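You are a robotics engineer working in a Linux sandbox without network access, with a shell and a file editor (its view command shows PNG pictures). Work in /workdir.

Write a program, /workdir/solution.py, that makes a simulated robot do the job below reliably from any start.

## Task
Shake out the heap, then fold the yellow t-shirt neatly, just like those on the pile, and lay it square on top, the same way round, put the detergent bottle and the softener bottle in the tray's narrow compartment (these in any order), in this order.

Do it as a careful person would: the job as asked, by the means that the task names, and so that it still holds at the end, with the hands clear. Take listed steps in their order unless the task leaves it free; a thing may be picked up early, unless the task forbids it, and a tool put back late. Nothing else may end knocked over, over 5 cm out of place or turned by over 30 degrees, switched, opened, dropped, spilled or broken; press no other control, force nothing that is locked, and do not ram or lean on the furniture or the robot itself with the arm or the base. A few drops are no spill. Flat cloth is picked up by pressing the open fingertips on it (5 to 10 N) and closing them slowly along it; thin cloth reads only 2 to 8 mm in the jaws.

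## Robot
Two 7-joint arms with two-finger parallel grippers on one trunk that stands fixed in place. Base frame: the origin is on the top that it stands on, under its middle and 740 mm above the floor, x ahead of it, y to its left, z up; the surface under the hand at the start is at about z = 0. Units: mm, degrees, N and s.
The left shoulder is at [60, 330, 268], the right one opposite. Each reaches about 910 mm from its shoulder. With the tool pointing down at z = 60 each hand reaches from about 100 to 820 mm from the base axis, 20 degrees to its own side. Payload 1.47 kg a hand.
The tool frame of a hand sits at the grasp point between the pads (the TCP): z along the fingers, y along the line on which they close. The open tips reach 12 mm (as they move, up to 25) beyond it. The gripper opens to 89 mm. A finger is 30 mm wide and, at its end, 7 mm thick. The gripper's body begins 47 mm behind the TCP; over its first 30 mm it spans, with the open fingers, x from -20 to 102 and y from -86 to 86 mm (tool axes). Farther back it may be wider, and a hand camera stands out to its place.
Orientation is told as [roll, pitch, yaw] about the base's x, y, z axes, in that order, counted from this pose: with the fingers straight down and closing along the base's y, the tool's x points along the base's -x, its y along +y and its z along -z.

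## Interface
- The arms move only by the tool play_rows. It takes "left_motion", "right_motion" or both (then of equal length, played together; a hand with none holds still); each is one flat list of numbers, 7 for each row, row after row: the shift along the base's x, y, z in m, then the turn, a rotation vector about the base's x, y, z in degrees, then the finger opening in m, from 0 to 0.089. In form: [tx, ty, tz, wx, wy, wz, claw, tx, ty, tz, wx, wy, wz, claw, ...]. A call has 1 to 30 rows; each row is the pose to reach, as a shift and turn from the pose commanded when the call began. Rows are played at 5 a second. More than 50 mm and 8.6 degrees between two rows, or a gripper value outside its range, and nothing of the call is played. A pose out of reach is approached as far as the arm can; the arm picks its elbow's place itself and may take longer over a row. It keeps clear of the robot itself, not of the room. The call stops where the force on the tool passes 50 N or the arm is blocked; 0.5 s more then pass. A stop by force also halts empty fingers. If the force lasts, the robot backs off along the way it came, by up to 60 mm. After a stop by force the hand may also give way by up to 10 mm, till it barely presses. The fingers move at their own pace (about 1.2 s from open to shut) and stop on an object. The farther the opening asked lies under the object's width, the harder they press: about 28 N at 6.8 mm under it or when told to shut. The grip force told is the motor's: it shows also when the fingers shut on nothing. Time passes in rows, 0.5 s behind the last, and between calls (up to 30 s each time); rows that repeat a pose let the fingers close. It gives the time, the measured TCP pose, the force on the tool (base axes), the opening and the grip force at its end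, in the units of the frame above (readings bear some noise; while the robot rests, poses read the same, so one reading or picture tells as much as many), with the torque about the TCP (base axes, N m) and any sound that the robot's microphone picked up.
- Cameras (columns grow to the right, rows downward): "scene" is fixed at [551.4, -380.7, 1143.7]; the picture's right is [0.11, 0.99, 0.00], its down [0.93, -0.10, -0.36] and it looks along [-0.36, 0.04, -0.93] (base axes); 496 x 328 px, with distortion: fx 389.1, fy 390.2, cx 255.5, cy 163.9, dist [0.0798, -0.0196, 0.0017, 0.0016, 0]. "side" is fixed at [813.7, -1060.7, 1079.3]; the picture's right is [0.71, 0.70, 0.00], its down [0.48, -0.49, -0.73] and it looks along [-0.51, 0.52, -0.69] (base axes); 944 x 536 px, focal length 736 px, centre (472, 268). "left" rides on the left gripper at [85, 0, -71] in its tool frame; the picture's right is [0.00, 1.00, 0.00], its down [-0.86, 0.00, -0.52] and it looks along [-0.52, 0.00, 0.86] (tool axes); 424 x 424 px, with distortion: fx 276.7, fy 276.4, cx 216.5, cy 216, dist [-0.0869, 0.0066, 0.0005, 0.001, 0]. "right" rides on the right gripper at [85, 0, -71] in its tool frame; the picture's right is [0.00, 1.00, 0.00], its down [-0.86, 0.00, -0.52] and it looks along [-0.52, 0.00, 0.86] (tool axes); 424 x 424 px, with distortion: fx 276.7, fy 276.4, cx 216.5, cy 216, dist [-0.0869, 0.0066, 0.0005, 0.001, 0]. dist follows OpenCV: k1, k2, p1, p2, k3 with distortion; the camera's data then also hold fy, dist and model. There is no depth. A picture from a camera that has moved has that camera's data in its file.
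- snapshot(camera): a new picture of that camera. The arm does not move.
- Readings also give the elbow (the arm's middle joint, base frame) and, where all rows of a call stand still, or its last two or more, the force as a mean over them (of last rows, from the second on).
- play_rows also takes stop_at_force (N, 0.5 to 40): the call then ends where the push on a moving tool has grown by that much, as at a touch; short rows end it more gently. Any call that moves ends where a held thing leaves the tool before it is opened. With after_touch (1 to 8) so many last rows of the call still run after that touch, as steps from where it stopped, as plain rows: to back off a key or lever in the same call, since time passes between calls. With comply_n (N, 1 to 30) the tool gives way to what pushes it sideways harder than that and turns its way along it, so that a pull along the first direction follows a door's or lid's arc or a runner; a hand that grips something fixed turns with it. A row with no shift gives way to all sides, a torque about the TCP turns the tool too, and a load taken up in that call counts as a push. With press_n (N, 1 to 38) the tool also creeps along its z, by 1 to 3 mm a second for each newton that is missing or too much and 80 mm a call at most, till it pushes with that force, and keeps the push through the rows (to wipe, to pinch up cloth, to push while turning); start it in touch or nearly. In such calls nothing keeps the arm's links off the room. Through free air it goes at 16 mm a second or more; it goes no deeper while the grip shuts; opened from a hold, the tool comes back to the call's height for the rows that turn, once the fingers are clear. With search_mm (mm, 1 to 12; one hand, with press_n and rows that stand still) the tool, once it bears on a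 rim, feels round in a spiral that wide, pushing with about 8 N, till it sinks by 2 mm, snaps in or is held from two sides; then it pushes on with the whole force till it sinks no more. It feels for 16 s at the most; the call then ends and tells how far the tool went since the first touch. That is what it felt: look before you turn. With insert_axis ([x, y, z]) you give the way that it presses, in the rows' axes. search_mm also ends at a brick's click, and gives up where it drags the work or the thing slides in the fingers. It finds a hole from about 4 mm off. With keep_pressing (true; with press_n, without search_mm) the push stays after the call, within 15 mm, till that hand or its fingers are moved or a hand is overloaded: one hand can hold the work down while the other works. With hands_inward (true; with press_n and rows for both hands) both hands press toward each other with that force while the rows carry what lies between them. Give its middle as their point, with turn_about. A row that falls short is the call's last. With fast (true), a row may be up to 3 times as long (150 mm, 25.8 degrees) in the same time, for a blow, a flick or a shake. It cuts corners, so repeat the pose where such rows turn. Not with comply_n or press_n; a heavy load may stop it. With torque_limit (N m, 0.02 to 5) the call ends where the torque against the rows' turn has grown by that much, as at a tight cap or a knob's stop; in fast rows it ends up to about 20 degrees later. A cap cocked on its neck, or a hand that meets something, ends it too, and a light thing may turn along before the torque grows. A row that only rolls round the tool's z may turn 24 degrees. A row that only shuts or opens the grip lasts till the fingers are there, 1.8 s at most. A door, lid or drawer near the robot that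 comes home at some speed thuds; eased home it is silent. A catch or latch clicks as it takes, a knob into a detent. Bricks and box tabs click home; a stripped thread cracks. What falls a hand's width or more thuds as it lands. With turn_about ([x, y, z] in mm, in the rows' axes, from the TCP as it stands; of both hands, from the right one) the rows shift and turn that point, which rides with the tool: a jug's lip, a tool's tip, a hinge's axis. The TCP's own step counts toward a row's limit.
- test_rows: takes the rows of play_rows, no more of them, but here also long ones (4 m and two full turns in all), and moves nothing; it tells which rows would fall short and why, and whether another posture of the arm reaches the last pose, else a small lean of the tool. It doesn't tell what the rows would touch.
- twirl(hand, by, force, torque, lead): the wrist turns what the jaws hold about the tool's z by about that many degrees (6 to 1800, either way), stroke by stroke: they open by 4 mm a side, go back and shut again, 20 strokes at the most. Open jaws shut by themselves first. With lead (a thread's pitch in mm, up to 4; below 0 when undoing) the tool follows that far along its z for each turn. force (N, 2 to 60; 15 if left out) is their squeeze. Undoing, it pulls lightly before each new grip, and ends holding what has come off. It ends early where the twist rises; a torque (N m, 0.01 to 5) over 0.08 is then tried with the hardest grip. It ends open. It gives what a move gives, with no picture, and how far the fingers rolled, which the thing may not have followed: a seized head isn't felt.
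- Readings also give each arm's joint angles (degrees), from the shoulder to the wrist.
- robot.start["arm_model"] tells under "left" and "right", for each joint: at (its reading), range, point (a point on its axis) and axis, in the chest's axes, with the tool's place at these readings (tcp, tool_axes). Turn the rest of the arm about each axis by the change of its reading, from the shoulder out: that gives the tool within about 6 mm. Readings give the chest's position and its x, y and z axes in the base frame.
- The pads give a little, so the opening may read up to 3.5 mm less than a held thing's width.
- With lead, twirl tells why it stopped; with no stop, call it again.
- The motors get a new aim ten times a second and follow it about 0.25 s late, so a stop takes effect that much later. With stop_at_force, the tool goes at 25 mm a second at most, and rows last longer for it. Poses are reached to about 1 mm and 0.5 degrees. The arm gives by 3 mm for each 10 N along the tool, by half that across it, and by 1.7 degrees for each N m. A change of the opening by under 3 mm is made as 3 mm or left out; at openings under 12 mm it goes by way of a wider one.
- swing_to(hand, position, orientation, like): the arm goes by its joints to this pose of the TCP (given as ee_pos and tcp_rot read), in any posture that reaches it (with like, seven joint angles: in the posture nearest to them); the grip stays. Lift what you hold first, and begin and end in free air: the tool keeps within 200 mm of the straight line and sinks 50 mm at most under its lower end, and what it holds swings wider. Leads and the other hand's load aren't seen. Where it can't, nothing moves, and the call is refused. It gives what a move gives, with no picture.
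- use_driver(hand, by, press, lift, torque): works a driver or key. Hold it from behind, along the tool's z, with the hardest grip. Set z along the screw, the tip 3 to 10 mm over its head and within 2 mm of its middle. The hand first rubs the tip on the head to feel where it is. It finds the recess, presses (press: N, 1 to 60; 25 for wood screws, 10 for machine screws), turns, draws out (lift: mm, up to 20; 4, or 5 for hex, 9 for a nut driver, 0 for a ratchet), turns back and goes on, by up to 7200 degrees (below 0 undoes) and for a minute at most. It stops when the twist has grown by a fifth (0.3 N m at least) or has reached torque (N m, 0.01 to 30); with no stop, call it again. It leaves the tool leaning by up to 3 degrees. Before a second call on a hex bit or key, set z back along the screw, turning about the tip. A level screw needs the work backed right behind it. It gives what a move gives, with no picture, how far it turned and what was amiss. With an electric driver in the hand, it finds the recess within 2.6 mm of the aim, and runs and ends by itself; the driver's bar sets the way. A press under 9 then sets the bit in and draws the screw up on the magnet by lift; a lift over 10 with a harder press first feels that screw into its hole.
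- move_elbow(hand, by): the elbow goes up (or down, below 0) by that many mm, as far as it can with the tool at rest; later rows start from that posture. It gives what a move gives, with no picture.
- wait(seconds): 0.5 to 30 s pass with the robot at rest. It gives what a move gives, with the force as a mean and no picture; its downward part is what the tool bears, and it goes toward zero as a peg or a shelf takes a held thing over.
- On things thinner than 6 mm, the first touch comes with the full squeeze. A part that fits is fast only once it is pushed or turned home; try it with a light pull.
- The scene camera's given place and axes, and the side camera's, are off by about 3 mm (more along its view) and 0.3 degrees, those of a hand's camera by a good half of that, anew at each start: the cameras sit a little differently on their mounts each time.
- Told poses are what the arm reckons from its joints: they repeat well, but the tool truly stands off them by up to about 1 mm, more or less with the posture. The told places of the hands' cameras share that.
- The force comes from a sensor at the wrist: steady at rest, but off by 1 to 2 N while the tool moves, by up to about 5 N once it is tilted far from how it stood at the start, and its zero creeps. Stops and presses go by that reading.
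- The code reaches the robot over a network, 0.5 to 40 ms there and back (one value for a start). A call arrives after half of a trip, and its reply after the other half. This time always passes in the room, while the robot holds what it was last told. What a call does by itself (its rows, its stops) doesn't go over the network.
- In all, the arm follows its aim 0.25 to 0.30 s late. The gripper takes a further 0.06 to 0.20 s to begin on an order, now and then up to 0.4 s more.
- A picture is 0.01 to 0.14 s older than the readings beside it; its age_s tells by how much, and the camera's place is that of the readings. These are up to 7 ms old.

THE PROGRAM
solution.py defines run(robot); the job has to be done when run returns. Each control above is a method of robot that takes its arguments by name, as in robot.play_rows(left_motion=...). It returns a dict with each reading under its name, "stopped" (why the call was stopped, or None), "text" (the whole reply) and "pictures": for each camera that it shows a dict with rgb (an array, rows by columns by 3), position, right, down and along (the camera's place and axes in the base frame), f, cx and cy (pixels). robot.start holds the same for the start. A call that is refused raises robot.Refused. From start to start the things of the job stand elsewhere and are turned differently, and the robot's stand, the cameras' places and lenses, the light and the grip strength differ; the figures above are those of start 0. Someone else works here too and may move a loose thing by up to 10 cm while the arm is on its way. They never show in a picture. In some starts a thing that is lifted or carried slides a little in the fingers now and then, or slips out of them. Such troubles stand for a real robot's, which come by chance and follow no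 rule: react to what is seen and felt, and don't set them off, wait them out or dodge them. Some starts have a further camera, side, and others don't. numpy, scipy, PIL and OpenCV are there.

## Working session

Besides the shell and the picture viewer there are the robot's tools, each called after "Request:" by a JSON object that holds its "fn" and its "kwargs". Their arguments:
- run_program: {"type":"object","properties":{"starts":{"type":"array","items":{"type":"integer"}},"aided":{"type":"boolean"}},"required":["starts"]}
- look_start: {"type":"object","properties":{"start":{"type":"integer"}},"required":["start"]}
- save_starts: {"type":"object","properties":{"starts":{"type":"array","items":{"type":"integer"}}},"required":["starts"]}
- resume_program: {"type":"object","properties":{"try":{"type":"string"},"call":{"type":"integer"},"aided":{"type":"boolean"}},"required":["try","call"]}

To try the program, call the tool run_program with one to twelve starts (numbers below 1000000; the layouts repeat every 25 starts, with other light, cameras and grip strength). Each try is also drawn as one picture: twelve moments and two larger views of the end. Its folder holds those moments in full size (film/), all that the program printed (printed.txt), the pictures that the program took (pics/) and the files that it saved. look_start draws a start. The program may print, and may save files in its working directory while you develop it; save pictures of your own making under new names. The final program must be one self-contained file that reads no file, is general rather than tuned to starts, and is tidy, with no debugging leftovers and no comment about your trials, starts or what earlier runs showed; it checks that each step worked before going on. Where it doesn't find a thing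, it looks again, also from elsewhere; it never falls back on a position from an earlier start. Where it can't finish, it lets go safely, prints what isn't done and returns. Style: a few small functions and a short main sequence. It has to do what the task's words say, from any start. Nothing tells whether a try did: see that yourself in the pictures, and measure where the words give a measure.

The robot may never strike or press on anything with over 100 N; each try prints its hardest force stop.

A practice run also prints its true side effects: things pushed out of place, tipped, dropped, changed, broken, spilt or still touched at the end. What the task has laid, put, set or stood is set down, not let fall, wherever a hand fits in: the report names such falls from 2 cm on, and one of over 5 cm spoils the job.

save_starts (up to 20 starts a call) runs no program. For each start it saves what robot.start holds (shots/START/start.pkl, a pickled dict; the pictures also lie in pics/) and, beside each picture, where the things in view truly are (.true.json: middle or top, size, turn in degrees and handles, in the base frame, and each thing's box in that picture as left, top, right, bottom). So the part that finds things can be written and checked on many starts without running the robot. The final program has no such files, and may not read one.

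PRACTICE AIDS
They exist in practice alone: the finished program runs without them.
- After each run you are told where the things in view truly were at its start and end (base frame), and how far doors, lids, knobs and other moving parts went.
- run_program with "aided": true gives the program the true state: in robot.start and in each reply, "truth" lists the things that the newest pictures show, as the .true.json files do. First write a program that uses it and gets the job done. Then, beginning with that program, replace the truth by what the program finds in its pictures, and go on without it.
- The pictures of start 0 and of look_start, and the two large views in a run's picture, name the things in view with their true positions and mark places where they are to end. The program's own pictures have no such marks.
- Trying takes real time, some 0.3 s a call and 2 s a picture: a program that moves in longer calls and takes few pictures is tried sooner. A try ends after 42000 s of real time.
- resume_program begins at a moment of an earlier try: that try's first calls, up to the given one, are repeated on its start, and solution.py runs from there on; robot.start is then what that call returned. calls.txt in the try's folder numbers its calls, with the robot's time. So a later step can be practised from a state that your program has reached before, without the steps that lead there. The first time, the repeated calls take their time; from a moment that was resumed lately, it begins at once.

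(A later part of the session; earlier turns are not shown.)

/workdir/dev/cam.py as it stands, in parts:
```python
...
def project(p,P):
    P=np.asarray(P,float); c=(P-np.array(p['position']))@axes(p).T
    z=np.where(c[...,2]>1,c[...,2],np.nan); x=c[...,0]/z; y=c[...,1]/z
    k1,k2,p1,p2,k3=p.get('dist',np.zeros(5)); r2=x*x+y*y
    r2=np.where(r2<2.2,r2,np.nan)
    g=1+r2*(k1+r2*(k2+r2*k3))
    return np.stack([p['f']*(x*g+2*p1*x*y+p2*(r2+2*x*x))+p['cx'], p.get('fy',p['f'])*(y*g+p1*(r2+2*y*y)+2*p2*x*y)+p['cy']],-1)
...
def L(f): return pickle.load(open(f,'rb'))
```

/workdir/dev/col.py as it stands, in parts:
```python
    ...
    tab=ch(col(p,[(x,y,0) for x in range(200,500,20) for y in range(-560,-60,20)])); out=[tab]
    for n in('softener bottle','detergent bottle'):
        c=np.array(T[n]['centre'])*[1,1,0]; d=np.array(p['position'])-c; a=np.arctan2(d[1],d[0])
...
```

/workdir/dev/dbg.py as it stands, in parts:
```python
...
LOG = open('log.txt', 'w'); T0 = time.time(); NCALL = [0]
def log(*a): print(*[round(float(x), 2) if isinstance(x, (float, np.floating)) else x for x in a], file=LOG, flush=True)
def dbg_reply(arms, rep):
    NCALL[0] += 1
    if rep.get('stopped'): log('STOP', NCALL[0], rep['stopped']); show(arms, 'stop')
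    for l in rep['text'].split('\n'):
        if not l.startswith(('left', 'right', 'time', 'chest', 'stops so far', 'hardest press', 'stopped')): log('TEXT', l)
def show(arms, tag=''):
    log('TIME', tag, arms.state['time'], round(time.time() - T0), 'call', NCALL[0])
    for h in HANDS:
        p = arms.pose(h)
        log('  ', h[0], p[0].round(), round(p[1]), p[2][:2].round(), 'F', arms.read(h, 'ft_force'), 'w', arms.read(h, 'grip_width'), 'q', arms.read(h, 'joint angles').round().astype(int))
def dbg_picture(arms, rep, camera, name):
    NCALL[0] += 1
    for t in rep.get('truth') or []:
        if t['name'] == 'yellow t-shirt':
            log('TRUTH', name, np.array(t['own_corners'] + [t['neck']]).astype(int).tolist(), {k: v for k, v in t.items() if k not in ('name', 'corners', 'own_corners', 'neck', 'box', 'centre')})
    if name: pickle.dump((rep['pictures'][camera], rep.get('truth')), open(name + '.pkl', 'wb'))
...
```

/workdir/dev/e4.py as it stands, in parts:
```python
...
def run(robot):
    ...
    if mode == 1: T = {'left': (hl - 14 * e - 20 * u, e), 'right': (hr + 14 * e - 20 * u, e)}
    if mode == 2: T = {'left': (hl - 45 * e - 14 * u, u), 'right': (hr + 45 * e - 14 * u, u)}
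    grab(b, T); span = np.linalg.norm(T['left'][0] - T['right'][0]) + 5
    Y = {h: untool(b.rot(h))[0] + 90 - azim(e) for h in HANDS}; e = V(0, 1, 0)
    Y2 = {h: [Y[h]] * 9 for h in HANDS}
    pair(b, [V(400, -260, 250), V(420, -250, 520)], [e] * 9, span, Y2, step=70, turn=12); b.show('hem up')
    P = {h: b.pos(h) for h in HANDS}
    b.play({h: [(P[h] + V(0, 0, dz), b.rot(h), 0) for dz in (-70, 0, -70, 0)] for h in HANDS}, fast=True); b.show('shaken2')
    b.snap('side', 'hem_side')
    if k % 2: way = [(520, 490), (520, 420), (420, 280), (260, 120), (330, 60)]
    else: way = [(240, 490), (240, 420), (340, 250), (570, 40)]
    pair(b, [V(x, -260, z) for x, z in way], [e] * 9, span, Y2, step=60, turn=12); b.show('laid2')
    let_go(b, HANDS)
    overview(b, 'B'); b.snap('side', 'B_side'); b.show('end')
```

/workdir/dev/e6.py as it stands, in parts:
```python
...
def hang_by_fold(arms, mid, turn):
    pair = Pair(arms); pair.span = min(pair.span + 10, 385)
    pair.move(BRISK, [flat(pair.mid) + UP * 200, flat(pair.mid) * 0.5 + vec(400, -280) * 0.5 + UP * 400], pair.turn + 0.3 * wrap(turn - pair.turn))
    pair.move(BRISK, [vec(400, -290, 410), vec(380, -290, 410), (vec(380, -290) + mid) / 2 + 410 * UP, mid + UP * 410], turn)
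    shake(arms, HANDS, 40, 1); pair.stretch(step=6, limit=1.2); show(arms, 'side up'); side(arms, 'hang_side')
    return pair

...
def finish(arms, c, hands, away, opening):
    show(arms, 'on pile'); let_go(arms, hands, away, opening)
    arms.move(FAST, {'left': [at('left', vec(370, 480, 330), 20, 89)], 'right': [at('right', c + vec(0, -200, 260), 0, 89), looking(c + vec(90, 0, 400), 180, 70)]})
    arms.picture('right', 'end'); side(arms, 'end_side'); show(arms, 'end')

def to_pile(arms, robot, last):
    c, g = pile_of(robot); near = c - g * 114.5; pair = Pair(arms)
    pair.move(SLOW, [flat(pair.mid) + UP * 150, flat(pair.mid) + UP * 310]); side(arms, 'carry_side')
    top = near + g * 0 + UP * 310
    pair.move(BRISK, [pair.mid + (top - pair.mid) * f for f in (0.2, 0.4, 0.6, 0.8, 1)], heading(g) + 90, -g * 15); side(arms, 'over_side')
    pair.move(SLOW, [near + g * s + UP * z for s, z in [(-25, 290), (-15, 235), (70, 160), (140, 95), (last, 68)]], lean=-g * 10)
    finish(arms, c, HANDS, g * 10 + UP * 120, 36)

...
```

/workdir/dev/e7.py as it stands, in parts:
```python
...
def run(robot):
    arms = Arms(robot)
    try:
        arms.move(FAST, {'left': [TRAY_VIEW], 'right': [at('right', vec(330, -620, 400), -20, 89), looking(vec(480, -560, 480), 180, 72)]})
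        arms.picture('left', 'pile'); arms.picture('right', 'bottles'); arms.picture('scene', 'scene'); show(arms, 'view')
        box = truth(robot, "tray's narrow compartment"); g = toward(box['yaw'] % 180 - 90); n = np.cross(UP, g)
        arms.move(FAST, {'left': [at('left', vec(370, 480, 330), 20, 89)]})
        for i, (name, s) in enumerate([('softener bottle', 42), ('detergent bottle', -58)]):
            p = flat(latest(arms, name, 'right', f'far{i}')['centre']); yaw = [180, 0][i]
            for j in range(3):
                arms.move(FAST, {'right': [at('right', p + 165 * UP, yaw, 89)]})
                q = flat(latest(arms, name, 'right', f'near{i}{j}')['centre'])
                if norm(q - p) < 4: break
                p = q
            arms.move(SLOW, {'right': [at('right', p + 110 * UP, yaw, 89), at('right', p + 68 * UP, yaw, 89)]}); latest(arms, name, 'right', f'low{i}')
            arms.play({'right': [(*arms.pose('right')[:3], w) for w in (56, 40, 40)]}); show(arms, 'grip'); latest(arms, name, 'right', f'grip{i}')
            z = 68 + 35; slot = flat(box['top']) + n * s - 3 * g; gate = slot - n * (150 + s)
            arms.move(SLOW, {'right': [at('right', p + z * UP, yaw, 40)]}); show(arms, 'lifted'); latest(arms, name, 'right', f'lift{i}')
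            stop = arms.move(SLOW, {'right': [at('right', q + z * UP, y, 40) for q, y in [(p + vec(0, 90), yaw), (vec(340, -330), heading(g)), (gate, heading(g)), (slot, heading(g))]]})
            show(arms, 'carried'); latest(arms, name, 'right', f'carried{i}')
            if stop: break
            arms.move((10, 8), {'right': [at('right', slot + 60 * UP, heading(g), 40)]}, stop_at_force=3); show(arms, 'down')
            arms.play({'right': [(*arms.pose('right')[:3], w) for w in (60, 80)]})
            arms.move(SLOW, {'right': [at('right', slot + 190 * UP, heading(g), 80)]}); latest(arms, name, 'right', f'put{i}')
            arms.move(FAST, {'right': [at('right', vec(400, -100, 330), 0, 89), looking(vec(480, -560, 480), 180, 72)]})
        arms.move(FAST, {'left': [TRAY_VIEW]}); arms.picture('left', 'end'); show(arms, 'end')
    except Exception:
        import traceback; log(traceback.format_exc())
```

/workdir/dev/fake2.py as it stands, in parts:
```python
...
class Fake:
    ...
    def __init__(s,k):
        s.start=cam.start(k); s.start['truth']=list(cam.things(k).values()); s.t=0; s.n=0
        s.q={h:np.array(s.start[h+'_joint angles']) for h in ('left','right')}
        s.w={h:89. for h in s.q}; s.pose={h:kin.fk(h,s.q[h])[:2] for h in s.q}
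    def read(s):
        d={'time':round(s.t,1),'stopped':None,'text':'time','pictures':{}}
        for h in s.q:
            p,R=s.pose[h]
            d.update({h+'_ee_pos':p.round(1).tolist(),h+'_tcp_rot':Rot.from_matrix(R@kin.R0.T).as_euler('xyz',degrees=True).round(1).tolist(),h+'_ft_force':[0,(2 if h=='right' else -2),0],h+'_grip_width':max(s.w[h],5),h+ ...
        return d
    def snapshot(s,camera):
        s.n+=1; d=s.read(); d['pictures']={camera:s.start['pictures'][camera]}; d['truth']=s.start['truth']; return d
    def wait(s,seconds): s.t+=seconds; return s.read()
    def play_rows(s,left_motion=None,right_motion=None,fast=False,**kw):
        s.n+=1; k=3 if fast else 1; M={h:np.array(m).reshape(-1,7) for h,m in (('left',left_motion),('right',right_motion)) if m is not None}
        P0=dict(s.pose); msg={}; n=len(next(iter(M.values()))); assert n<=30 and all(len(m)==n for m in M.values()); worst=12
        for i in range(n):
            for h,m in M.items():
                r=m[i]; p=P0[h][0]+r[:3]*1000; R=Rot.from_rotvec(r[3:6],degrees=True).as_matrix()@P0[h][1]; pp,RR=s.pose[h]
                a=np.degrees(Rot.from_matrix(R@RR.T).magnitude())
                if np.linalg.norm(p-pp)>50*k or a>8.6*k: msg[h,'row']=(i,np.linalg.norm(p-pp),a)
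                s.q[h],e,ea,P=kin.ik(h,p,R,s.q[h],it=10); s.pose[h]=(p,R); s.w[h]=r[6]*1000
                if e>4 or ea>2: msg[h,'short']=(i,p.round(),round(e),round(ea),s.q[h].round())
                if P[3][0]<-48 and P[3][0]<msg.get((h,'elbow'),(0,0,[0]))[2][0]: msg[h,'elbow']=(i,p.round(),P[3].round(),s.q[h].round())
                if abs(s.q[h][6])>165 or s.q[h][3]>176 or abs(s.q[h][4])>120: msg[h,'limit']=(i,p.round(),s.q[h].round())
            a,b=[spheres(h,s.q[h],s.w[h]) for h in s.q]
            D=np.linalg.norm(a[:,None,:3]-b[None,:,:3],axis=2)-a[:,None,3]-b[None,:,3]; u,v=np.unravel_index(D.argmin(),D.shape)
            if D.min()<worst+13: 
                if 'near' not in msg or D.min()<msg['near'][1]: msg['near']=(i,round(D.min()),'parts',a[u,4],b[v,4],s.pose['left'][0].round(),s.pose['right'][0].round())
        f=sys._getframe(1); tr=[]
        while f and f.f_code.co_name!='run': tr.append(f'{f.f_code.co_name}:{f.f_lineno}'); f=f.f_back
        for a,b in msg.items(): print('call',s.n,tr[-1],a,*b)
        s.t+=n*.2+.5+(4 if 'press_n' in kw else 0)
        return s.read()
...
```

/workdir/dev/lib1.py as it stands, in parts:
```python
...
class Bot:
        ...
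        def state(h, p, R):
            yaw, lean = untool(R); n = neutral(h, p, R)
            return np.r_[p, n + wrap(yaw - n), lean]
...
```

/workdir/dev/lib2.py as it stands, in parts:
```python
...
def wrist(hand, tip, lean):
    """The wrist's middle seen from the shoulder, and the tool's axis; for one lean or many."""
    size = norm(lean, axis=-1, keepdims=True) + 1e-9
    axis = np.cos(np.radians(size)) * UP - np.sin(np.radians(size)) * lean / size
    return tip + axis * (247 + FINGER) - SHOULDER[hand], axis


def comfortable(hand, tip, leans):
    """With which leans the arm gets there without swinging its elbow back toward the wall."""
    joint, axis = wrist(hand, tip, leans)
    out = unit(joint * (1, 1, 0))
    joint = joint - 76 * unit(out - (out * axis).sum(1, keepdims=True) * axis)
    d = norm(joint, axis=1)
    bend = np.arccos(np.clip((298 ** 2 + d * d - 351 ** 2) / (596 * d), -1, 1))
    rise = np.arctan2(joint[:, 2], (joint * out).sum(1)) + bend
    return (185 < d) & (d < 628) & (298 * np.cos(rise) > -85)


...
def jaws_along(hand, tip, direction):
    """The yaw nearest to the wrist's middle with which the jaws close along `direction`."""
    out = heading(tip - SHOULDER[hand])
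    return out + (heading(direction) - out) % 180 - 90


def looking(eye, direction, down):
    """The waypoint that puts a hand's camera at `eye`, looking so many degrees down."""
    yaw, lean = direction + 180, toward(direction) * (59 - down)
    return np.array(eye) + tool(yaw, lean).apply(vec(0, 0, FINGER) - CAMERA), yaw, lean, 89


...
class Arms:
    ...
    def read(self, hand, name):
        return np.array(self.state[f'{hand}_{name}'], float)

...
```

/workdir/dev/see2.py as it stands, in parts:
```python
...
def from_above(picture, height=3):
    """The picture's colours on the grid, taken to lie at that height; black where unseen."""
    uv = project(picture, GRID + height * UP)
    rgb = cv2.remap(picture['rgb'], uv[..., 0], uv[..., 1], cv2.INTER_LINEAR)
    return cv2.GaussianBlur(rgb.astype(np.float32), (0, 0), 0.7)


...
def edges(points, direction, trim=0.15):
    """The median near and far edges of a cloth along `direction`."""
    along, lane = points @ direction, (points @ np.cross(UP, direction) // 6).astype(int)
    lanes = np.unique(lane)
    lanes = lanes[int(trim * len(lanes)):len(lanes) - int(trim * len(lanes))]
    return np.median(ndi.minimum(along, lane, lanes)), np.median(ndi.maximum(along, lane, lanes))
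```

View /workdir/dev/v.png

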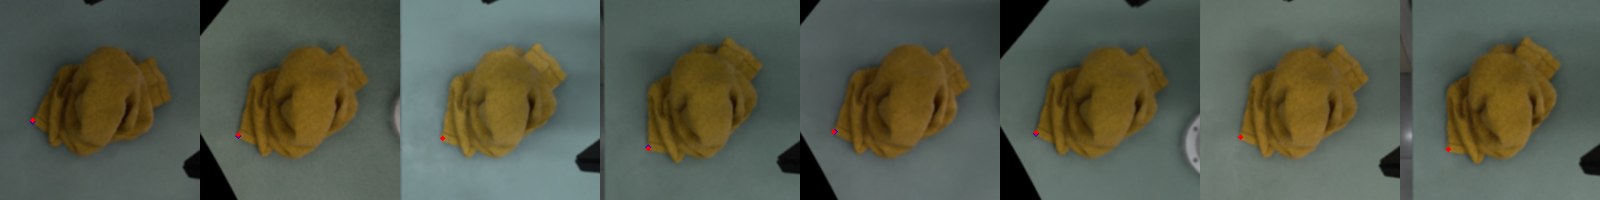

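```bash
cd /workdir/dev; cat > main.py <<'E'
"""Shakes out a t-shirt, folds it onto the pile in the tray and stands two bottles beside it.

Lengths are in mm, angles in degrees, places in the base frame. The shirt is stretched by its
cuffs, laid flat by its hem and halved. Then it is lifted by one side fold and rolled onto the
pile, which makes the other side fold.
"""
import cv2
import numpy as np
from numpy.linalg import norm
from scipy import ndimage as ndi
from scipy.spatial.transform import Rotation as Rot

HANDS = ('left', 'right')
SHOULDER = {'left': np.array([60, 330, 268.0]), 'right': np.array([60, -330, 268.0])}
CAMERA = np.array([85, 0, -71.0])    # a hand's camera in its tool frame
FINGER = 25                          # nearly shut fingertips beyond the TCP
OPEN = 89
SLOW, BRISK, FAST = (45, 8), (70, 12), (100, 22)    # mm and degrees a row
UP, LEFT, LEVEL = np.array([0, 0, 1.0]), np.array([0, 1.0, 0]), np.zeros(3)
LEANS = np.array(sorted(range(-56, 70), key=abs))
LEAN_GRID = np.array(sorted(((x, y, 0) for x in range(-50, 51, 2) for y in range(-50, 51, 2)), key=norm))

SHIRT_WIDTH = 310
FOLDED_WIDTH, FOLDED_LENGTH, PILE_TOP = 189, 229, 46
TRAY_WIDTH, TRAY_RIM, TRAY_FLOOR, NARROW_MIDDLE = 240, 16, 4, 38
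BOTTLE_WIDTH, BOTTLE_SHOULDER, BOTTLE_TOP, CAP_WIDTH = 48, 88, 127, 25
BOTTLES = {'softener bottle': ('pink', 'white'), 'detergent bottle': ('brown', 'orange')}    # body, cap


class Failed(Exception):
    """A step did not work out."""


def require(condition, problem):
    if not condition:
        raise Failed(problem)


# ---------------------------------------------------------------- geometry

def vec(x, y, z=0):
    return np.array([x, y, z], float)


def flat(p):
    return vec(p[0], p[1])


def unit(v):
    return v / (norm(v, axis=-1, keepdims=True) + 1e-9)


def leftward(v):
    return np.cross(UP, v)


def heading(v):
    return np.degrees(np.arctan2(v[1], v[0]))


def toward(angle):
    return vec(np.cos(np.radians(angle)), np.sin(np.radians(angle)))


def wrap(angle):
    return (angle + 180) % 360 - 180


def tilt(lean):
    return Rot.from_rotvec([lean[1], -lean[0], 0], degrees=True)


def tool(yaw, lean):
    """Tool axes: the camera on the side `yaw`, the fingers leaning toward `lean` by its length."""
    return tilt(lean) * Rot.from_euler('xz', [180, yaw], degrees=True)


def wrist(hand, tip, lean):
    """The wrist's middle seen from the shoulder, and the tool's axis; for one lean or many."""
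    size = norm(lean, axis=-1, keepdims=True) + 1e-9
    axis = np.cos(np.radians(size)) * UP - np.sin(np.radians(size)) * lean / size
    return tip + axis * (247 + FINGER) - SHOULDER[hand], axis


def comfortable(hand, tip, leans):
    """With which leans the arm gets there without swinging its elbow back toward the wall."""
    upper_arm, forearm, wrist_offset = 298, 351, 76
    joint, axis = wrist(hand, tip, leans)
    out = unit(joint * (1, 1, 0))
    joint = joint - wrist_offset * unit(out - (out * axis).sum(1, keepdims=True) * axis)
    reach = norm(joint, axis=1)
    bend = np.arccos(np.clip((upper_arm ** 2 + reach ** 2 - forearm ** 2) / (2 * upper_arm * reach), -1, 1))
    rise = np.arctan2(joint[:, 2], (joint * out).sum(1)) + bend
    return (185 < reach) & (reach < 628) & (upper_arm * np.cos(rise) > -85)


def at(hand, tip, yaw=None, grip=None, lean=LEVEL):
    """A waypoint (fingertips, yaw, lean, opening), leaning as much more as the reach demands."""
    out = unit(flat(tip - SHOULDER[hand]))
    leans = lean + out * LEANS[:, None]
    return tip, heading(out) if yaw is None else yaw, leans[np.argmax(comfortable(hand, tip, leans))], grip


def crowded(tips):
    return len(tips) == 2 and norm(tips['left'] - tips['right']) < 190


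def together(tips, yaws, grip):
    """Waypoints for one hand or both; hands that are close lean apart to keep the wrists clear."""
    leans = dict.fromkeys(tips, LEVEL)
    if crowded(tips):
        gap = flat(tips['left'] - tips['right'])
        apart = unit(gap) * np.clip((185 - norm(gap)) / 4, 0, 8)
        choices = {'left': LEAN_GRID - apart, 'right': LEAN_GRID + apart}
        best = np.argmax(np.all([comfortable(hand, tips[hand], choices[hand]) for hand in HANDS], 0))
        leans = {hand: choices[hand][best] for hand in HANDS}
    return {hand: at(hand, tips[hand], yaws[hand], grip, leans[hand]) for hand in tips}


def jaws_along(hand, tip, direction):
    """The yaw nearest to the wrist's middle with which the jaws close along `direction`."""
    out = heading(tip - SHOULDER[hand])
    return out + (heading(direction) - out) % 180 - 90


def looking(eye, direction, down):
    """The waypoint that puts a hand's camera at `eye`, looking so many degrees down."""
    yaw, lean = direction + 180, toward(direction) * (59 - down)
    return eye + tool(yaw, lean).apply(FINGER * UP - CAMERA), yaw, lean, OPEN


MIDDLE_VIEW = looking(vec(560, -280, 565), 180, 63)
END_VIEW = looking(vec(480, -560, 480), 180, 72)
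TRAY_VIEW = looking(vec(470, 155, 480), 180, 75)
LEFT_ASIDE = at('left', vec(370, 480, 330), grip=OPEN)


# ---------------------------------------------------------------- arms

class Arms:
    """Moves the hands through waypoints. None in a waypoint keeps the value before it."""

    def __init__(self, robot):
        self.robot, self.state = robot, dict(robot.start)
        self.grip = dict.fromkeys(HANDS, OPEN)

    def read(self, hand, name):
        return np.array(self.state[f'{hand}_{name}'], float)

    def axes(self, hand):
        return Rot.from_euler('xyz', self.read(hand, 'tcp_rot'), degrees=True) * tool(180, LEVEL)

    def pose(self, hand):
        axes = self.axes(hand)
        z = axes.apply(UP)
        lean = unit(flat(z)) * np.degrees(np.arccos(min(-z[2], 1)))
        yaw = heading((tilt(lean).inv() * axes).apply([1, 0, 0]))
        return self.read(hand, 'ee_pos') + FINGER * z, yaw, lean, self.grip[hand]

    def tip(self, hand):
        return self.pose(hand)[0]

    def yaw(self, hand):
        return self.pose(hand)[1]

    def holds(self, hand):
        return self.read(hand, 'grip_width') > self.grip[hand] + 1.3

    def picture(self, camera, name=None):  # DBG
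        reply = self.robot.snapshot(camera=camera)  # DBG
        dbg_picture(self, reply, camera, name)  # DBG
        return reply['pictures'][camera]  # DBG
    #REL def picture(self, camera):
    #REL     return self.robot.snapshot(camera=camera)['pictures'][camera]

    def call(self, control, **arguments):
        try:
            reply = getattr(self.robot, control)(**arguments)
        except self.robot.Refused as refusal:
            raise Failed(refusal) from refusal
        self.state.update(reply)
        dbg_reply(self, reply)  # DBG
        return reply['stopped']

    def play(self, rows, **options):
        """Plays poses as rows. Tells whether a wanted touch ended them; any other stop fails."""
        for first in range(0, max(map(len, rows.values())), 30):
            motion = {}
            for hand, poses in rows.items():
                start, back = self.read(hand, 'ee_pos'), self.axes(hand).inv()
                numbers = []
                for tip, yaw, lean, self.grip[hand] in poses[first:first + 30]:
                    axes = tool(yaw, lean)
                    shift = tip - FINGER * axes.apply(UP) - start
                    numbers += [*shift / 1000, *(axes * back).as_rotvec(degrees=True), self.grip[hand] / 1000]
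                motion[hand + '_motion'] = list(map(float, numbers))
            stopped = self.call('play_rows', **motion, **options)
            if stopped:
                require('stop_at_force' in options, stopped)
                return True
        return False

    def move(self, pace, ways, **options):
        """Takes the hands through their lists of waypoints in step."""
        rows = {hand: [self.pose(hand)] for hand in ways}
        for k in range(max(map(len, ways.values()))):
            ends = {hand: [old if new is None else new for old, new in zip(rows[hand][-1], way[min(k, len(way) - 1)])]
                    for hand, way in ways.items()}
            least = max(norm(ends[hand][0] - rows[hand][-1][0]) for hand in ways) // pace[0]
            for count in range(max(int(least), 1), 200):
                legs = {hand: between(hand, rows[hand][-1], ends[hand], count) for hand in ways}
                if all(within(pace, a, b) for leg in legs.values() for a, b in zip(leg, leg[1:])):
                    break
            for hand in ways:
                rows[hand] += legs[hand][1:]
        return self.play({hand: poses[1:] for hand, poses in rows.items()}, fast=pace[0] > 50, **options)

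    def unwind(self, hand):
        """Brings an arm whose upper arm has rolled far round back to its plain posture."""
        if abs(self.read(hand, 'joint angles')[2]) > TWISTED:
            self.call('swing_to', hand=hand, position=self.read(hand, 'ee_pos').tolist(),
                      orientation=self.read(hand, 'tcp_rot').tolist(), like=[0, 0, 0, 90, 0, 90, 0])
            show(self, 'unwound')  # DBG


TWISTED = 50


def between(hand, start, end, count):
    """The start and `count` poses on to the end; the wrist never rolls through its joint's limit."""
    side = [heading(wrist(hand, pose[0], pose[2])[0]) for pose in (start, end)]
    roll = wrap(side[1] - side[0]) + wrap(end[1] - side[1]) - wrap(start[1] - side[0])
    return [start] + [at(hand, start[0] + t * (end[0] - start[0]), start[1] + t * roll, end[3],
                         start[2] + t * (end[2] - start[2])) for t in np.arange(1, count + 1) / count]


def within(pace, start, end):
    a, b = tool(*start[1:3]), tool(*end[1:3])
    step = end[0] - start[0] - FINGER * (b.apply(UP) - a.apply(UP))
    return norm(step) <= pace[0] and np.degrees((b * a.inv()).magnitude()) <= pace[1]


class Pair:
    """Both hands, holding one cloth, moved by the point midway between them."""

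    def __init__(self, arms, span=None):
        gap = flat(arms.tip('left') - arms.tip('right'))
        self.arms, self.span, self.turn = arms, span or norm(gap), heading(gap)
        self.middle = (arms.tip('left') + arms.tip('right')) / 2
        self.yaws = {hand: arms.yaw(hand) - self.turn for hand in HANDS}

    def move(self, pace, middles, turn=None):
        by = 0 if turn is None else wrap(turn - self.turn) / len(middles)
        steps = []
        for self.middle in middles:
            self.turn += by
            half = toward(self.turn) * self.span / 2
            steps.append(together({'left': self.middle + half, 'right': self.middle - half},
                                  {hand: self.turn + self.yaws[hand] for hand in HANDS}, 0))
        self.arms.move(pace, {hand: [step[hand] for step in steps] for hand in HANDS})
        require(all(map(self.arms.holds, HANDS)), 'the shirt left a hand')

    def stretch(self):
        for _ in range(7):
            pull = (self.arms.read('right', 'ft_force') - self.arms.read('left', 'ft_force')) @ toward(self.turn) / 2
            log('span', self.span, pull)  # DBG
            if pull > 1.5:
                break
            self.span += 30 if pull < 0.6 else 15
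            self.move(SLOW, [self.middle])
        self.span -= 10


# ---------------------------------------------------------------- seeing

CELL = 2.0
GRID = np.stack(np.meshgrid(np.arange(-260, 720, CELL), np.arange(-860, 460, CELL), [0.0], indexing='ij'), -1)[:, :, 0]
WORK_AREA = GRID[..., 1] < -12
TRAY_AREA = abs(GRID[..., 1] - 160) < 220


def project(picture, points):
    axes = np.array([picture['right'], picture['down'], picture['along']])
    local = (points - np.array(picture['position'])) @ axes.T
    depth = np.where(local[..., 2] > 1, local[..., 2], np.nan)
    x, y = local[..., 0] / depth, local[..., 1] / depth
    k1, k2, p1, p2, k3 = picture.get('dist', np.zeros(5))
    r2 = np.where(x * x + y * y < 2.2, x * x + y * y, np.nan)
    gain = 1 + r2 * (k1 + r2 * (k2 + r2 * k3))
    u = picture['f'] * (x * gain + 2 * p1 * x * y + p2 * (r2 + 2 * x * x)) + picture['cx']
    v = picture.get('fy', picture['f']) * (y * gain + p1 * (r2 + 2 * y * y) + 2 * p2 * x * y) + picture['cy']
    return np.nan_to_num(np.stack([u, v], -1), nan=-99).astype(np.float32)


def from_above(picture, height):
    """The picture's colours on the grid, taken to lie at that height; black where unseen."""
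    pixels = project(picture, GRID + height * UP)
    rgb = cv2.remap(picture['rgb'], pixels[..., 0], pixels[..., 1], cv2.INTER_LINEAR)
    return cv2.GaussianBlur(rgb.astype(np.float32), (0, 0), 0.7)


def yellow(rgb):
    r, g, b = np.moveaxis(rgb, -1, 0)
    return (b + 2 < 0.29 * (r + g)) & (g > 0.58 * r) & (r > g)


def wooden(rgb):
    r, g, b = np.moveaxis(rgb + 3, -1, 0)
    return (r > 1.25 * b) & (g > 0.55 * r) & (r > 1.05 * g)


def bottle_colours(rgb):
    """Masks of the bottles' colours, judged against the table top to cancel the light's tint."""
    table = np.median(rgb[WORK_AREA & (abs(GRID[..., 0] - 330) < 200) & (rgb[..., 1] > 30)], 0)
    r, g, b = np.moveaxis(np.log((rgb + 4) / (table + 4)), -1, 0)
    red, blue = r - g, b - g
    return {'white': (abs(red - 0.19) < 0.12) & (abs(blue - 0.05) < 0.12) & (g > -0.8),
            'pink': (red > 0.31) & (blue > 0.1),
            'orange': (red > 0.22) & (blue < -0.17) & (g > -0.7),
            'brown': (red > 0.25) & (blue < 0.1) & (g <= -0.7),
            'any': (red > 0.08) & (g > -2.6)}


def largest(mask):
    labels, _ = ndi.label(ndi.binary_opening(mask))
    return ndi.binary_fill_holes(labels == 1 + np.argmax(np.bincount(labels.ravel(), minlength=2)[1:]))


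def area(mask):
    return mask.sum() * CELL ** 2


def edges(points, direction, trim=0.15):
    """The median near and far edges of a cloth along `direction`."""
    require(len(points) > 100, 'an edge of the shirt is missing')
    along, lane = points @ direction, (points @ leftward(direction) // 6).astype(int)
    lanes = np.unique(lane)
    lanes = lanes[int(trim * len(lanes)):len(lanes) - int(trim * len(lanes))]
    return np.median(ndi.minimum(along, lane, lanes)), np.median(ndi.maximum(along, lane, lanes))


def match(mask, depth, angles, size):
    """Fits an edge pattern to the mask's outline and gives (score, origin, direction).

    depth(along, across) is how far a point lies inside the pattern, NaN where it has no say.
    """
    best = -1, LEVEL, LEVEL
    if not mask.any():
        return best
    rows, columns = np.nonzero(mask)
    window = np.s_[max(rows.min() - 10, 0):rows.max() + 10, max(columns.min() - 10, 0):columns.max() + 10]
    half = int(size / CELL)
    image = np.pad(mask[window] * np.float32(2) - 1, half, constant_values=-1)
    x, y = np.mgrid[-half:half + 1, -half:half + 1] * CELL
    for direction in map(toward, angles):
        inside = np.nan_to_num(depth(direction[0] * x + direction[1] * y, direction[0] * y - direction[1] * x), nan=99)
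        weight = np.where(abs(inside) < 20, np.clip(inside / 3, -1, 1), 0).astype(np.float32)
        score = cv2.matchTemplate(image, weight, cv2.TM_CCORR) / abs(weight).sum()
        if score.max() > best[0]:
            best = score.max(), GRID[window][np.unravel_index(score.argmax(), score.shape)], direction
    return best


def square_end(width, length):
    return lambda along, across: np.where(along < length, np.minimum(along, width / 2 - abs(across)), np.nan)


def collar_end(along, across):
    outline = np.interp(abs(across), [0, 35, 48, 54, 62, 135], [16, 12, 0, 0, 12, 43])
    return np.where(abs(across) < 95, along - outline, np.nan)


class Shirt:
    """The yellow cloth in a picture: its outline, its points and the print on its chest."""

    def __init__(self, picture, height=3, region=WORK_AREA):
        cloth = yellow(from_above(picture, height)) & region
        self.mask = largest(cloth)
        self.points = GRID[self.mask]
        self.chest = largest(self.mask & ~cloth)
        self.face_up = area(self.chest) > 1000

    def tip(self, side):
        """The corner that sticks out most toward that side, and the way in from it."""
        points = self.points[norm(self.points - flat(SHOULDER['right']), axis=1) > 215]
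        require(len(points) > 500, 'the shirt is not to be seen')
        offsets = points - points.mean(0)
        out = norm(offsets, axis=1) + offsets @ side
        tip = points[out > out.max() - 2.5].mean(0)
        return tip, unit(points[norm(points - tip, axis=1) < 22].mean(0) - tip)

    def middle(self, origin, direction, distance):
        """The middle and the width of the cloth that far from the origin."""
        line, across = origin + direction * distance, leftward(direction)
        near, far = edges(self.points[abs((self.points - line) @ direction) < 20], across)
        return line + across * ((near + far) / 2 - line @ across), far - near

    def collar(self):
        """The middle between the collar's tips and the direction from there down the front."""
        score, collar, down = match(self.mask, collar_end, range(-30, 31, 2), 120)
        log('collar', score, collar, heading(down), area(self.chest), self.face_up and (GRID[self.chest].mean(0) - collar))  # DBG
        require(score > 0.8 and self.face_up, 'the collar and the print do not show')
        return collar, down


def find_tray(picture):
    """The middle of the narrow compartment and the tray's direction from there; None if unseen."""
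    tray = largest(wooden(from_above(picture, TRAY_RIM)) & TRAY_AREA)
    score, end, along = match(tray, square_end(TRAY_WIDTH, 110), np.arange(-35, 36), 180)
    log('tray', score, end + along * NARROW_MIDDLE, heading(along))  # DBG
    return (end + along * NARROW_MIDDLE, along) if score > 0.75 else None


def find_pile(picture):
    """The middle of the pile and the direction from its collar to its fold; None if unseen."""
    tray, pile = find_tray(picture), Shirt(picture, PILE_TOP - 8, TRAY_AREA)
    if tray is None or not 0.7 < area(pile.mask) / (FOLDED_WIDTH * FOLDED_LENGTH) < 1.2:
        return None
    down = tray[1]
    along, across = edges(pile.points, down, 0.25)[1] - FOLDED_LENGTH / 2, np.mean(edges(pile.points, leftward(down), 0.25))
    return down * along + leftward(down) * across, down


def share(mask, width):
    """How much of a disc of that width, round each cell, the mask fills."""
    reach = np.arange(-15, 16) * CELL
    disc = np.clip((width / 2 - np.hypot(*np.meshgrid(reach, reach))) / CELL + 0.5, 0, 1)
    return cv2.filter2D(mask.astype(np.float32), -1, disc / disc.sum())


def find_standing(picture, name, region):
    """The foot of that bottle, by its cap above its shoulder; None if it is not seen standing."""
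    body, cap = BOTTLES[name]
    top, shoulder = (bottle_colours(from_above(picture, height)) for height in (BOTTLE_TOP, BOTTLE_SHOULDER))
    fits = [share(top[cap], CAP_WIDTH), share(shoulder[body] | shoulder[cap], BOTTLE_WIDTH),
            np.minimum(share(shoulder[body], BOTTLE_WIDTH) / 0.4, 1)]
    score = np.prod(fits, 0) * region
    log('standing', name, score.max(), GRID[score >= 0.99 * score.max()].mean(0))  # DBG
    return GRID[score > 0.99 * score.max()].mean(0) if score.max() > 0.55 else None


# ---------------------------------------------------------------- handling cloth

def pinch(arms, grips, opening):
    """Presses the open fingertips on the cloth at each hand's (point, yaw) and shuts them."""
    tips, yaws = ({hand: grip[i] for hand, grip in grips.items()} for i in (0, 1))
    ways = {hand: [pose] for hand, pose in together({h: tips[h] + 80 * UP for h in tips}, yaws, opening).items()}
    if crowded(tips):
        ways['left'].insert(0, at('left', tips['left'] + vec(40, 150, 140), yaws['left'], opening))
    arms.move(FAST, ways)
    poses = together(tips, yaws, opening)
    for force in (7, 9, 10):
        arms.move(SLOW, {hand: [(tip + UP * hover(yaw, lean, opening), yaw, lean, opening)]
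                         for hand, (tip, yaw, lean, _) in poses.items()})
        widths = [*range(opening, 12, -8), 0]
        arms.play({hand: [(*arms.pose(hand)[:3], width) for width in widths] for hand in poses}, press_n=force)
        show(arms, 'pinched')  # DBG
        poses = {hand: pose for hand, pose in poses.items() if not arms.holds(hand)}
        if not poses:
            return
        opening += 8
        arms.move(SLOW, {hand: [(None, None, None, opening), (arms.tip(hand) + 25 * UP, None, None, None)] for hand in poses})
    raise Failed('the fingers do not catch the cloth')


def hover(yaw, lean, opening):
    """How high the fingertips' middle is when their lowest corner is just clear of the cloth."""
    x, y = tool(yaw, lean).apply(np.eye(3)[:2])
    return 3 + 15 * abs(x[2]) + (opening / 2 + 7) * abs(y[2])


def shake(arms, hands, by, times):
    poses = {hand: arms.pose(hand) for hand in hands}
    arms.play({hand: [(tip - drop * UP, *rest) for drop in (by, 0) * times] for hand, (tip, *rest) in poses.items()}, fast=True)


def let_go(arms, hands, away=vec(0, 0, 100), opening=30):
    arms.move(SLOW, {hand: [(None, None, None, opening)] for hand in hands})
    tips, yaws = {hand: arms.tip(hand) + away for hand in hands}, {hand: arms.yaw(hand) for hand in hands}
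    ways = {hand: [(arms.tip(hand) + 35 * UP, None, None, None), pose] for hand, pose in together(tips, yaws, opening).items()}
    if crowded(tips):
        ways['left'].append(at('left', tips['left'] + vec(0, 150, 60), yaws['left']))
    arms.move(BRISK, ways)


def put_down(arms):
    """After a mishap: lowers any held cloth onto the free part of the table and lets go."""
    hands = [hand for hand in HANDS if arms.grip[hand] < OPEN]
    if any(map(arms.holds, hands)):
        middle = np.mean([arms.tip(hand) for hand in hands], 0)
        ways = [together({hand: arms.tip(hand) - middle + goal for hand in hands}, {hand: arms.yaw(hand) for hand in hands}, None)
                for goal in (middle + 40 * UP, vec(400, -250, middle[2] + 40), vec(380, -250, 40))]
        arms.move(SLOW, {hand: [way[hand] for way in ways] for hand in hands})
    if hands:
        let_go(arms, hands)


# ---------------------------------------------------------------- the shirt

def survey(arms, view=MIDDLE_VIEW, name=None):
    """Takes both hands up out of the way and gives the right hand's picture."""
    arms.move(FAST, {'left': [TRAY_VIEW], 'right': [view]})
    arms.unwind('right')
    return arms.picture('right', name)


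def look_at_tray(arms, find):
    """What `find` makes of the left hand's picture of the tray, looking from elsewhere if need be."""
    for shift in (vec(0, 0), vec(-60, 60, 30), vec(40, -50, 30)):
        if norm(arms.tip('left') - TRAY_VIEW[0] - shift) > 30:
            arms.move(FAST, {'left': [(TRAY_VIEW[0] + shift, *TRAY_VIEW[1:])]})
        found = find(arms.picture('left', 'tray'))
        if found is not None:
            return found
    raise Failed('the tray or its pile is not to be seen')


def take_a_corner(arms, first_try):
    """The right hand pinches a corner of the shirt, however it lies."""
    views = [Shirt(survey(arms, view, 'find'), 20) for view in (END_VIEW, MIDDLE_VIEW)]
    points = GRID[views[0].mask | views[1].mask]
    if len(points) < 2000:
        require(not first_try, 'the shirt is not to be seen')
        stack = Shirt(arms.picture('left'), PILE_TOP, TRAY_AREA).points
        require(len(stack), 'the shirt is not to be seen')
        arms.move(FAST, {'left': [LEFT_ASIDE]})
        return pinch(arms, {'right': (stack.mean(0) + vec(0, -40, PILE_TOP + 16), 0)}, 34)
    # Changing sides turns over a shirt that lies on its face.
    side = -LEFT if first_try or views[1].face_up else LEFT
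    eye = vec(points[:, 0].mean() + 80, points[np.argmax(points @ side), 1], 380)
    arms.move(FAST, {'left': [LEFT_ASIDE if side[1] > 0 else TRAY_VIEW],
                     'right': [vec_way(eye), looking(eye, heading(side) + 180 + 30 * -side[1], 70)]})
    tip, inward = Shirt(arms.picture('right', 'heap')).tip(0.6 * side)
    pinch(arms, {'right': (tip + 7 * inward, jaws_along('right', tip, inward))}, 30)


def round_base(start, end, radius, height):
    """A point on the way from start to end that keeps the right hand off its own base."""
    base = flat(SHOULDER['right'])
    return base + radius * unit(unit(flat(start) - base) + unit(flat(end) - base)) + height * UP


def shake_out(arms):
    """Shakes the shirt by the held corner, takes the corner farthest from it, and lays it stretched."""
    top, corner = vec(400, -330, 625), arms.tip('right')
    arms.move(BRISK, {'right': [(corner + vec(60, 0, 300), None, None, 0), at('right', round_base(corner, top, 330, 590)), at('right', top, 0)]})
    shake(arms, ['right'], 90, 2)
    trail = [vec(360, -90, 565), vec(360, -90, 475), vec(360, -260, 235), vec(360, -540, 65)]
    arms.move(BRISK, {'right': [at('right', point, 20) for point in trail], 'left': [at('left', vec(340, 220, 420), -50, OPEN)]})
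    require(arms.holds('right'), 'the shirt left the hand')
    arms.move(FAST, {'left': [looking(vec(350, -130, 420), 110, 100)]})
    tip, inward = Shirt(arms.picture('left', 'drag')).tip(4 * LEFT)
    span = norm(flat(tip - arms.tip('right'))) - 35
    require(span > 200, 'the shirt does not unfold')
    pinch(arms, {'left': (tip + 16 * inward, jaws_along('left', tip, inward))}, 34)
    pair = Pair(arms, span)
    pair.move(BRISK, [vec(430, -270, 395)], 90)
    pair.stretch()
    pair.move(BRISK, [vec(x, -280, z) for x, z in ((510, 395), (510, 315), (400, 145), (215, 12))])
    let_go(arms, HANDS, vec(60, 0, 110))


def lay_flat(arms):
    """Lifts the shirt by its hem, shakes it and lays it flat with the collar toward the robot."""
    shirt = Shirt(survey(arms, name='A'))
    score, hem, up = match(shirt.mask, square_end(SHIRT_WIDTH, 130), range(150, 211, 2), 215)
    log('hem', score, hem, heading(up))  # DBG
    require(score > 0.78, 'the hem does not show')
    hem = shirt.middle(hem, up, 35)[0] - 23 * up
    half = leftward(up) * 112
    pinch(arms, {'left': (hem - half, heading(up) - 90), 'right': (hem + half, heading(up) + 90)}, 30)
    pair, start = Pair(arms), vec(190, -255)
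    pair.move(BRISK, [(flat(pair.middle) + vec(260, -255)) / 2 + 270 * UP, vec(260, -255, 510)], 90)
    shake(arms, HANDS, 55, 2)
    pair.move(SLOW, [start + 470 * UP])
    show(arms, 'hem up'); side(arms, 'hem_side')  # DBG
    pair.move((55, 12), [start + vec(x, 0, z) for x, z in ((0, 445), (60, 400), (170, 305), (305, 170), (445, 20))])
    show(arms, 'laid B')  # DBG
    let_go(arms, HANDS, vec(-20, 0, 130))


def halve(arms):
    """Lifts the flat shirt across its middle and lays it down with the hem under the collar."""
    shirt = Shirt(survey(arms, name='B'))
    middle, width = shirt.middle(*shirt.collar(), FOLDED_LENGTH - 9)
    log('halve', middle, width)  # DBG
    require(abs(width - SHIRT_WIDTH) < 35, 'the shirt does not lie flat')
    across = leftward(unit(middle - shirt.collar()[0]))
    half, yaw = across * (width / 2 - 32), heading(across) - 180
    pinch(arms, {'left': (middle + half, yaw), 'right': (middle - half, yaw)}, 34)
    pair = Pair(arms)
    pair.move(BRISK, [flat(pair.middle) + 140 * UP, vec(250, -240, 290)], 90)
    shake(arms, HANDS, 30, 1)
    side(arms, 'hang_side')  # DBG
    pair.move(SLOW, [vec(x, -240, z) for x, z in ((225, 250), (290, 200), (385, 100), (490, 14))])
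    let_go(arms, HANDS)


def stack(arms, pile):
    """Lifts the halved shirt by its left side fold and rolls it onto the pile."""
    shirt = Shirt(survey(arms, name='C'))
    pile[:] = look_at_tray(arms, find_pile)
    collar, down = shirt.collar()
    down = unit(shirt.middle(collar, down, FOLDED_LENGTH - 25)[0] - collar)
    fold = collar + leftward(down) * (FOLDED_WIDTH / 2 - 2)
    length = edges(shirt.points[abs((shirt.points - fold) @ leftward(down)) < 30], down)[1] - collar @ down
    log('stack', collar, heading(down), length, 'pile', pile[0], heading(pile[1]))  # DBG
    require(abs(length - FOLDED_LENGTH) < 18, 'the shirt is not folded in half')
    near, far, opening = 46, length - 17, 52
    pinch(arms, {'left': (fold + near * down + 3 * UP, heading(down)), 'right': (fold + far * down + 3 * UP, heading(down))}, opening)
    centre, along = pile
    goal, left = centre + along * ((near + far - length) / 2 - 5) + PILE_TOP * UP, leftward(along)
    pair = Pair(arms)
    pair.move(SLOW, [flat(pair.middle) + vec(0, 70, 150), flat(pair.middle) + vec(0, 170, 400)])
    pair.move(BRISK, [(pair.middle + goal + 380 * UP) / 2, goal + 140 * left + 385 * UP], heading(along) + 180)
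    shake(arms, HANDS, 20, 1)
    show(arms, 'over'); side(arms, 'over_side')  # DBG
    pair.move(SLOW, [goal + left * y + UP * z for y, z in ((135, 355), (70, 310), (-30, 235), (-130, 160), (-186, 130))])
    side(arms, 'C_side')  # DBG
    back = (-140, 175), (-70, 178), (-10, 110), (20, 55), ((FOLDED_WIDTH - opening) / 2, 24)
    pair.move(SLOW, [goal + left * y + UP * z for y, z in back])
    let_go(arms, HANDS, 120 * UP, 40)


def check_stack(arms, pile):
    """Makes sure that the shirt lies square on the pile with its collar on top."""
    survey(arms)
    shirt = Shirt(arms.picture('left', 'end'), PILE_TOP + 12, TRAY_AREA)
    side(arms, 'end_side')  # DBG
    centre, down = pile
    offsets = (shirt.points - centre) @ np.transpose([down, leftward(down)])
    beyond = np.array([-offsets.min(0), offsets.max(0)]) - (FOLDED_LENGTH / 2, FOLDED_WIDTH / 2)
    log('CHECK beyond', beyond.ravel(), 'print', shirt.face_up and (GRID[shirt.chest].mean(0) - centre) @ np.transpose([down, leftward(down)]), area(shirt.chest))  # DBG
    require(beyond.max() < 28 and shirt.face_up, 'the shirt does not lie square on the pile')


def fold_shirt(arms):
    for attempt in range(ATTEMPTS):
        try:
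            pile = []
            take_a_corner(arms, attempt == 0)
            shake_out(arms)
            lay_flat(arms)
            halve(arms)
            stack(arms, pile)
            return check_stack(arms, pile)
        except Failed as problem:
            print('Starting the shirt again:', problem)
            log('FAILED', problem); show(arms, 'failed')  # DBG
            put_down(arms)
    raise Failed('the shirt could not be folded neatly')


ATTEMPTS = 2
E
cat > bv.py <<'E'
import sys,glob,time
from cam import *
g={'log':lambda *a:LOG.append(a)}; LOG=[]; exec(open('main.py').read(),g); globals().update({k:v for k,v in g.items() if k not in('project',)})
np.set_printoptions(precision=1,suppress=True,linewidth=220)
import collections; R=collections.defaultdict(list)
for s in range(25,37):
    for f in ('bottles','far1','near00','near10','put0','put1','end','scene'):
        try: p,tr=L(f'/workdir/runs/010_start{s}/{f}.pkl')
        except: continue
        T={t['name']:t for t in tr}
        for n in BOTTLES:
          for reg,rn in ((WORK_AREA,'work'),(TRAY_AREA,'tray')):
            if n not in T: continue
            c=flat(T[n]['centre']); present=(c[1]<-12)==(rn=='work')
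            try: find_standing(p,n,reg)
            except Exception as e: print(s,f,e); continue
            sc,q=LOG[-1][2:4]
            R[f,n[:4],rn,present].append((sc,*(q-c)[:2]))
for k,v in R.items():
    v=np.array(v)
    if k[3]: print(k,'score %.2f..%.2f'%(v[:,0].min(),v[:,0].max()),'mean',v[:,1:].mean(0),'max',abs(v[:,1:]).max(0))
    elif v[:,0].max()>0.2: print(k,'FALSE max %.2f'%v[:,0].max())
E
python3 bv.py 2>&1 | grep -v Warn
```

```text
  return _methods._mean(a, axis=axis, dtype=dtype,
  ret = um.true_divide(
('bottles', 'soft', 'work', np.True_) score 0.97..1.00 mean [2.5 1.4] max [5. 4.]
('bottles', 'dete', 'work', np.True_) score 0.88..0.94 mean [1.  0.7] max [4. 3.]
('near00', 'soft', 'work', np.True_) score 0.20..0.99 mean [-6.9 -0.8] max [12.3  3. ]
('near00', 'dete', 'work', np.True_) score 0.74..0.93 mean [-0.9 -0.3] max [7. 4.]
('end', 'soft', 'work', np.True_) score 0.00..0.00 mean [-74. 258.] max [ 74. 258.]
('end', 'dete', 'work', np.True_) score 0.00..0.00 mean [-142.  626.] max [142. 626.]
('end', 'dete', 'tray', np.False_) FALSE max 0.50
('scene', 'soft', 'work', np.True_) score 0.00..1.00 mean [-114.7  168.1] max [453. 446.]
('scene', 'dete', 'work', np.True_) score 0.18..0.91 mean [-210.3   27.3] max [461. 108.]
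('scene', 'dete', 'tray', np.False_) FALSE max 0.88
('far1', 'soft', 'tray', np.True_) score 0.00..0.00 mean [-148.2 -355.5] max [449. 447.]
('far1', 'dete', 'work', np.True_) score 0.88..0.95 mean [1.1 0.5] max [4. 2.]
('near10', 'soft', 'tray', np.True_) score 0.00..0.00 mean [ -18.5 -408.6] max [ 82. 447.]
('near10', 'dete', 'work', np.True_) score 0.83..0.92 mean [1.6 0.2] max [4. 2.]
('put0', 'soft', 'tray', np.True_) score 0.00..0.99 mean [   4.5 -266.4] max [ 76. 447.]
('put0', 'dete', 'work', np.True_) score 0.00..0.00 mean [-263.9  455.2] max [574. 597.]
('put0', 'dete', 'tray', np.False_) FALSE max 0.53
('put1', 'soft', 'tray', np.True_) score 0.00..0.99 mean [ -1.  -38.1] max [ 24. 447.]
('put1', 'dete', 'tray', np.True_) score 0.00..1.00 mean [ 18.2 -21.2] max [ 71.8 349. ]
('end', 'soft', 'tray', np.True_) score 0.88..0.99 mean [-2.9  1.6] max [9.1 5.3]
('end', 'dete', 'tray', np.True_) score 0.93..1.00 mean [20.8 -0.3] max [61. 10.]
```

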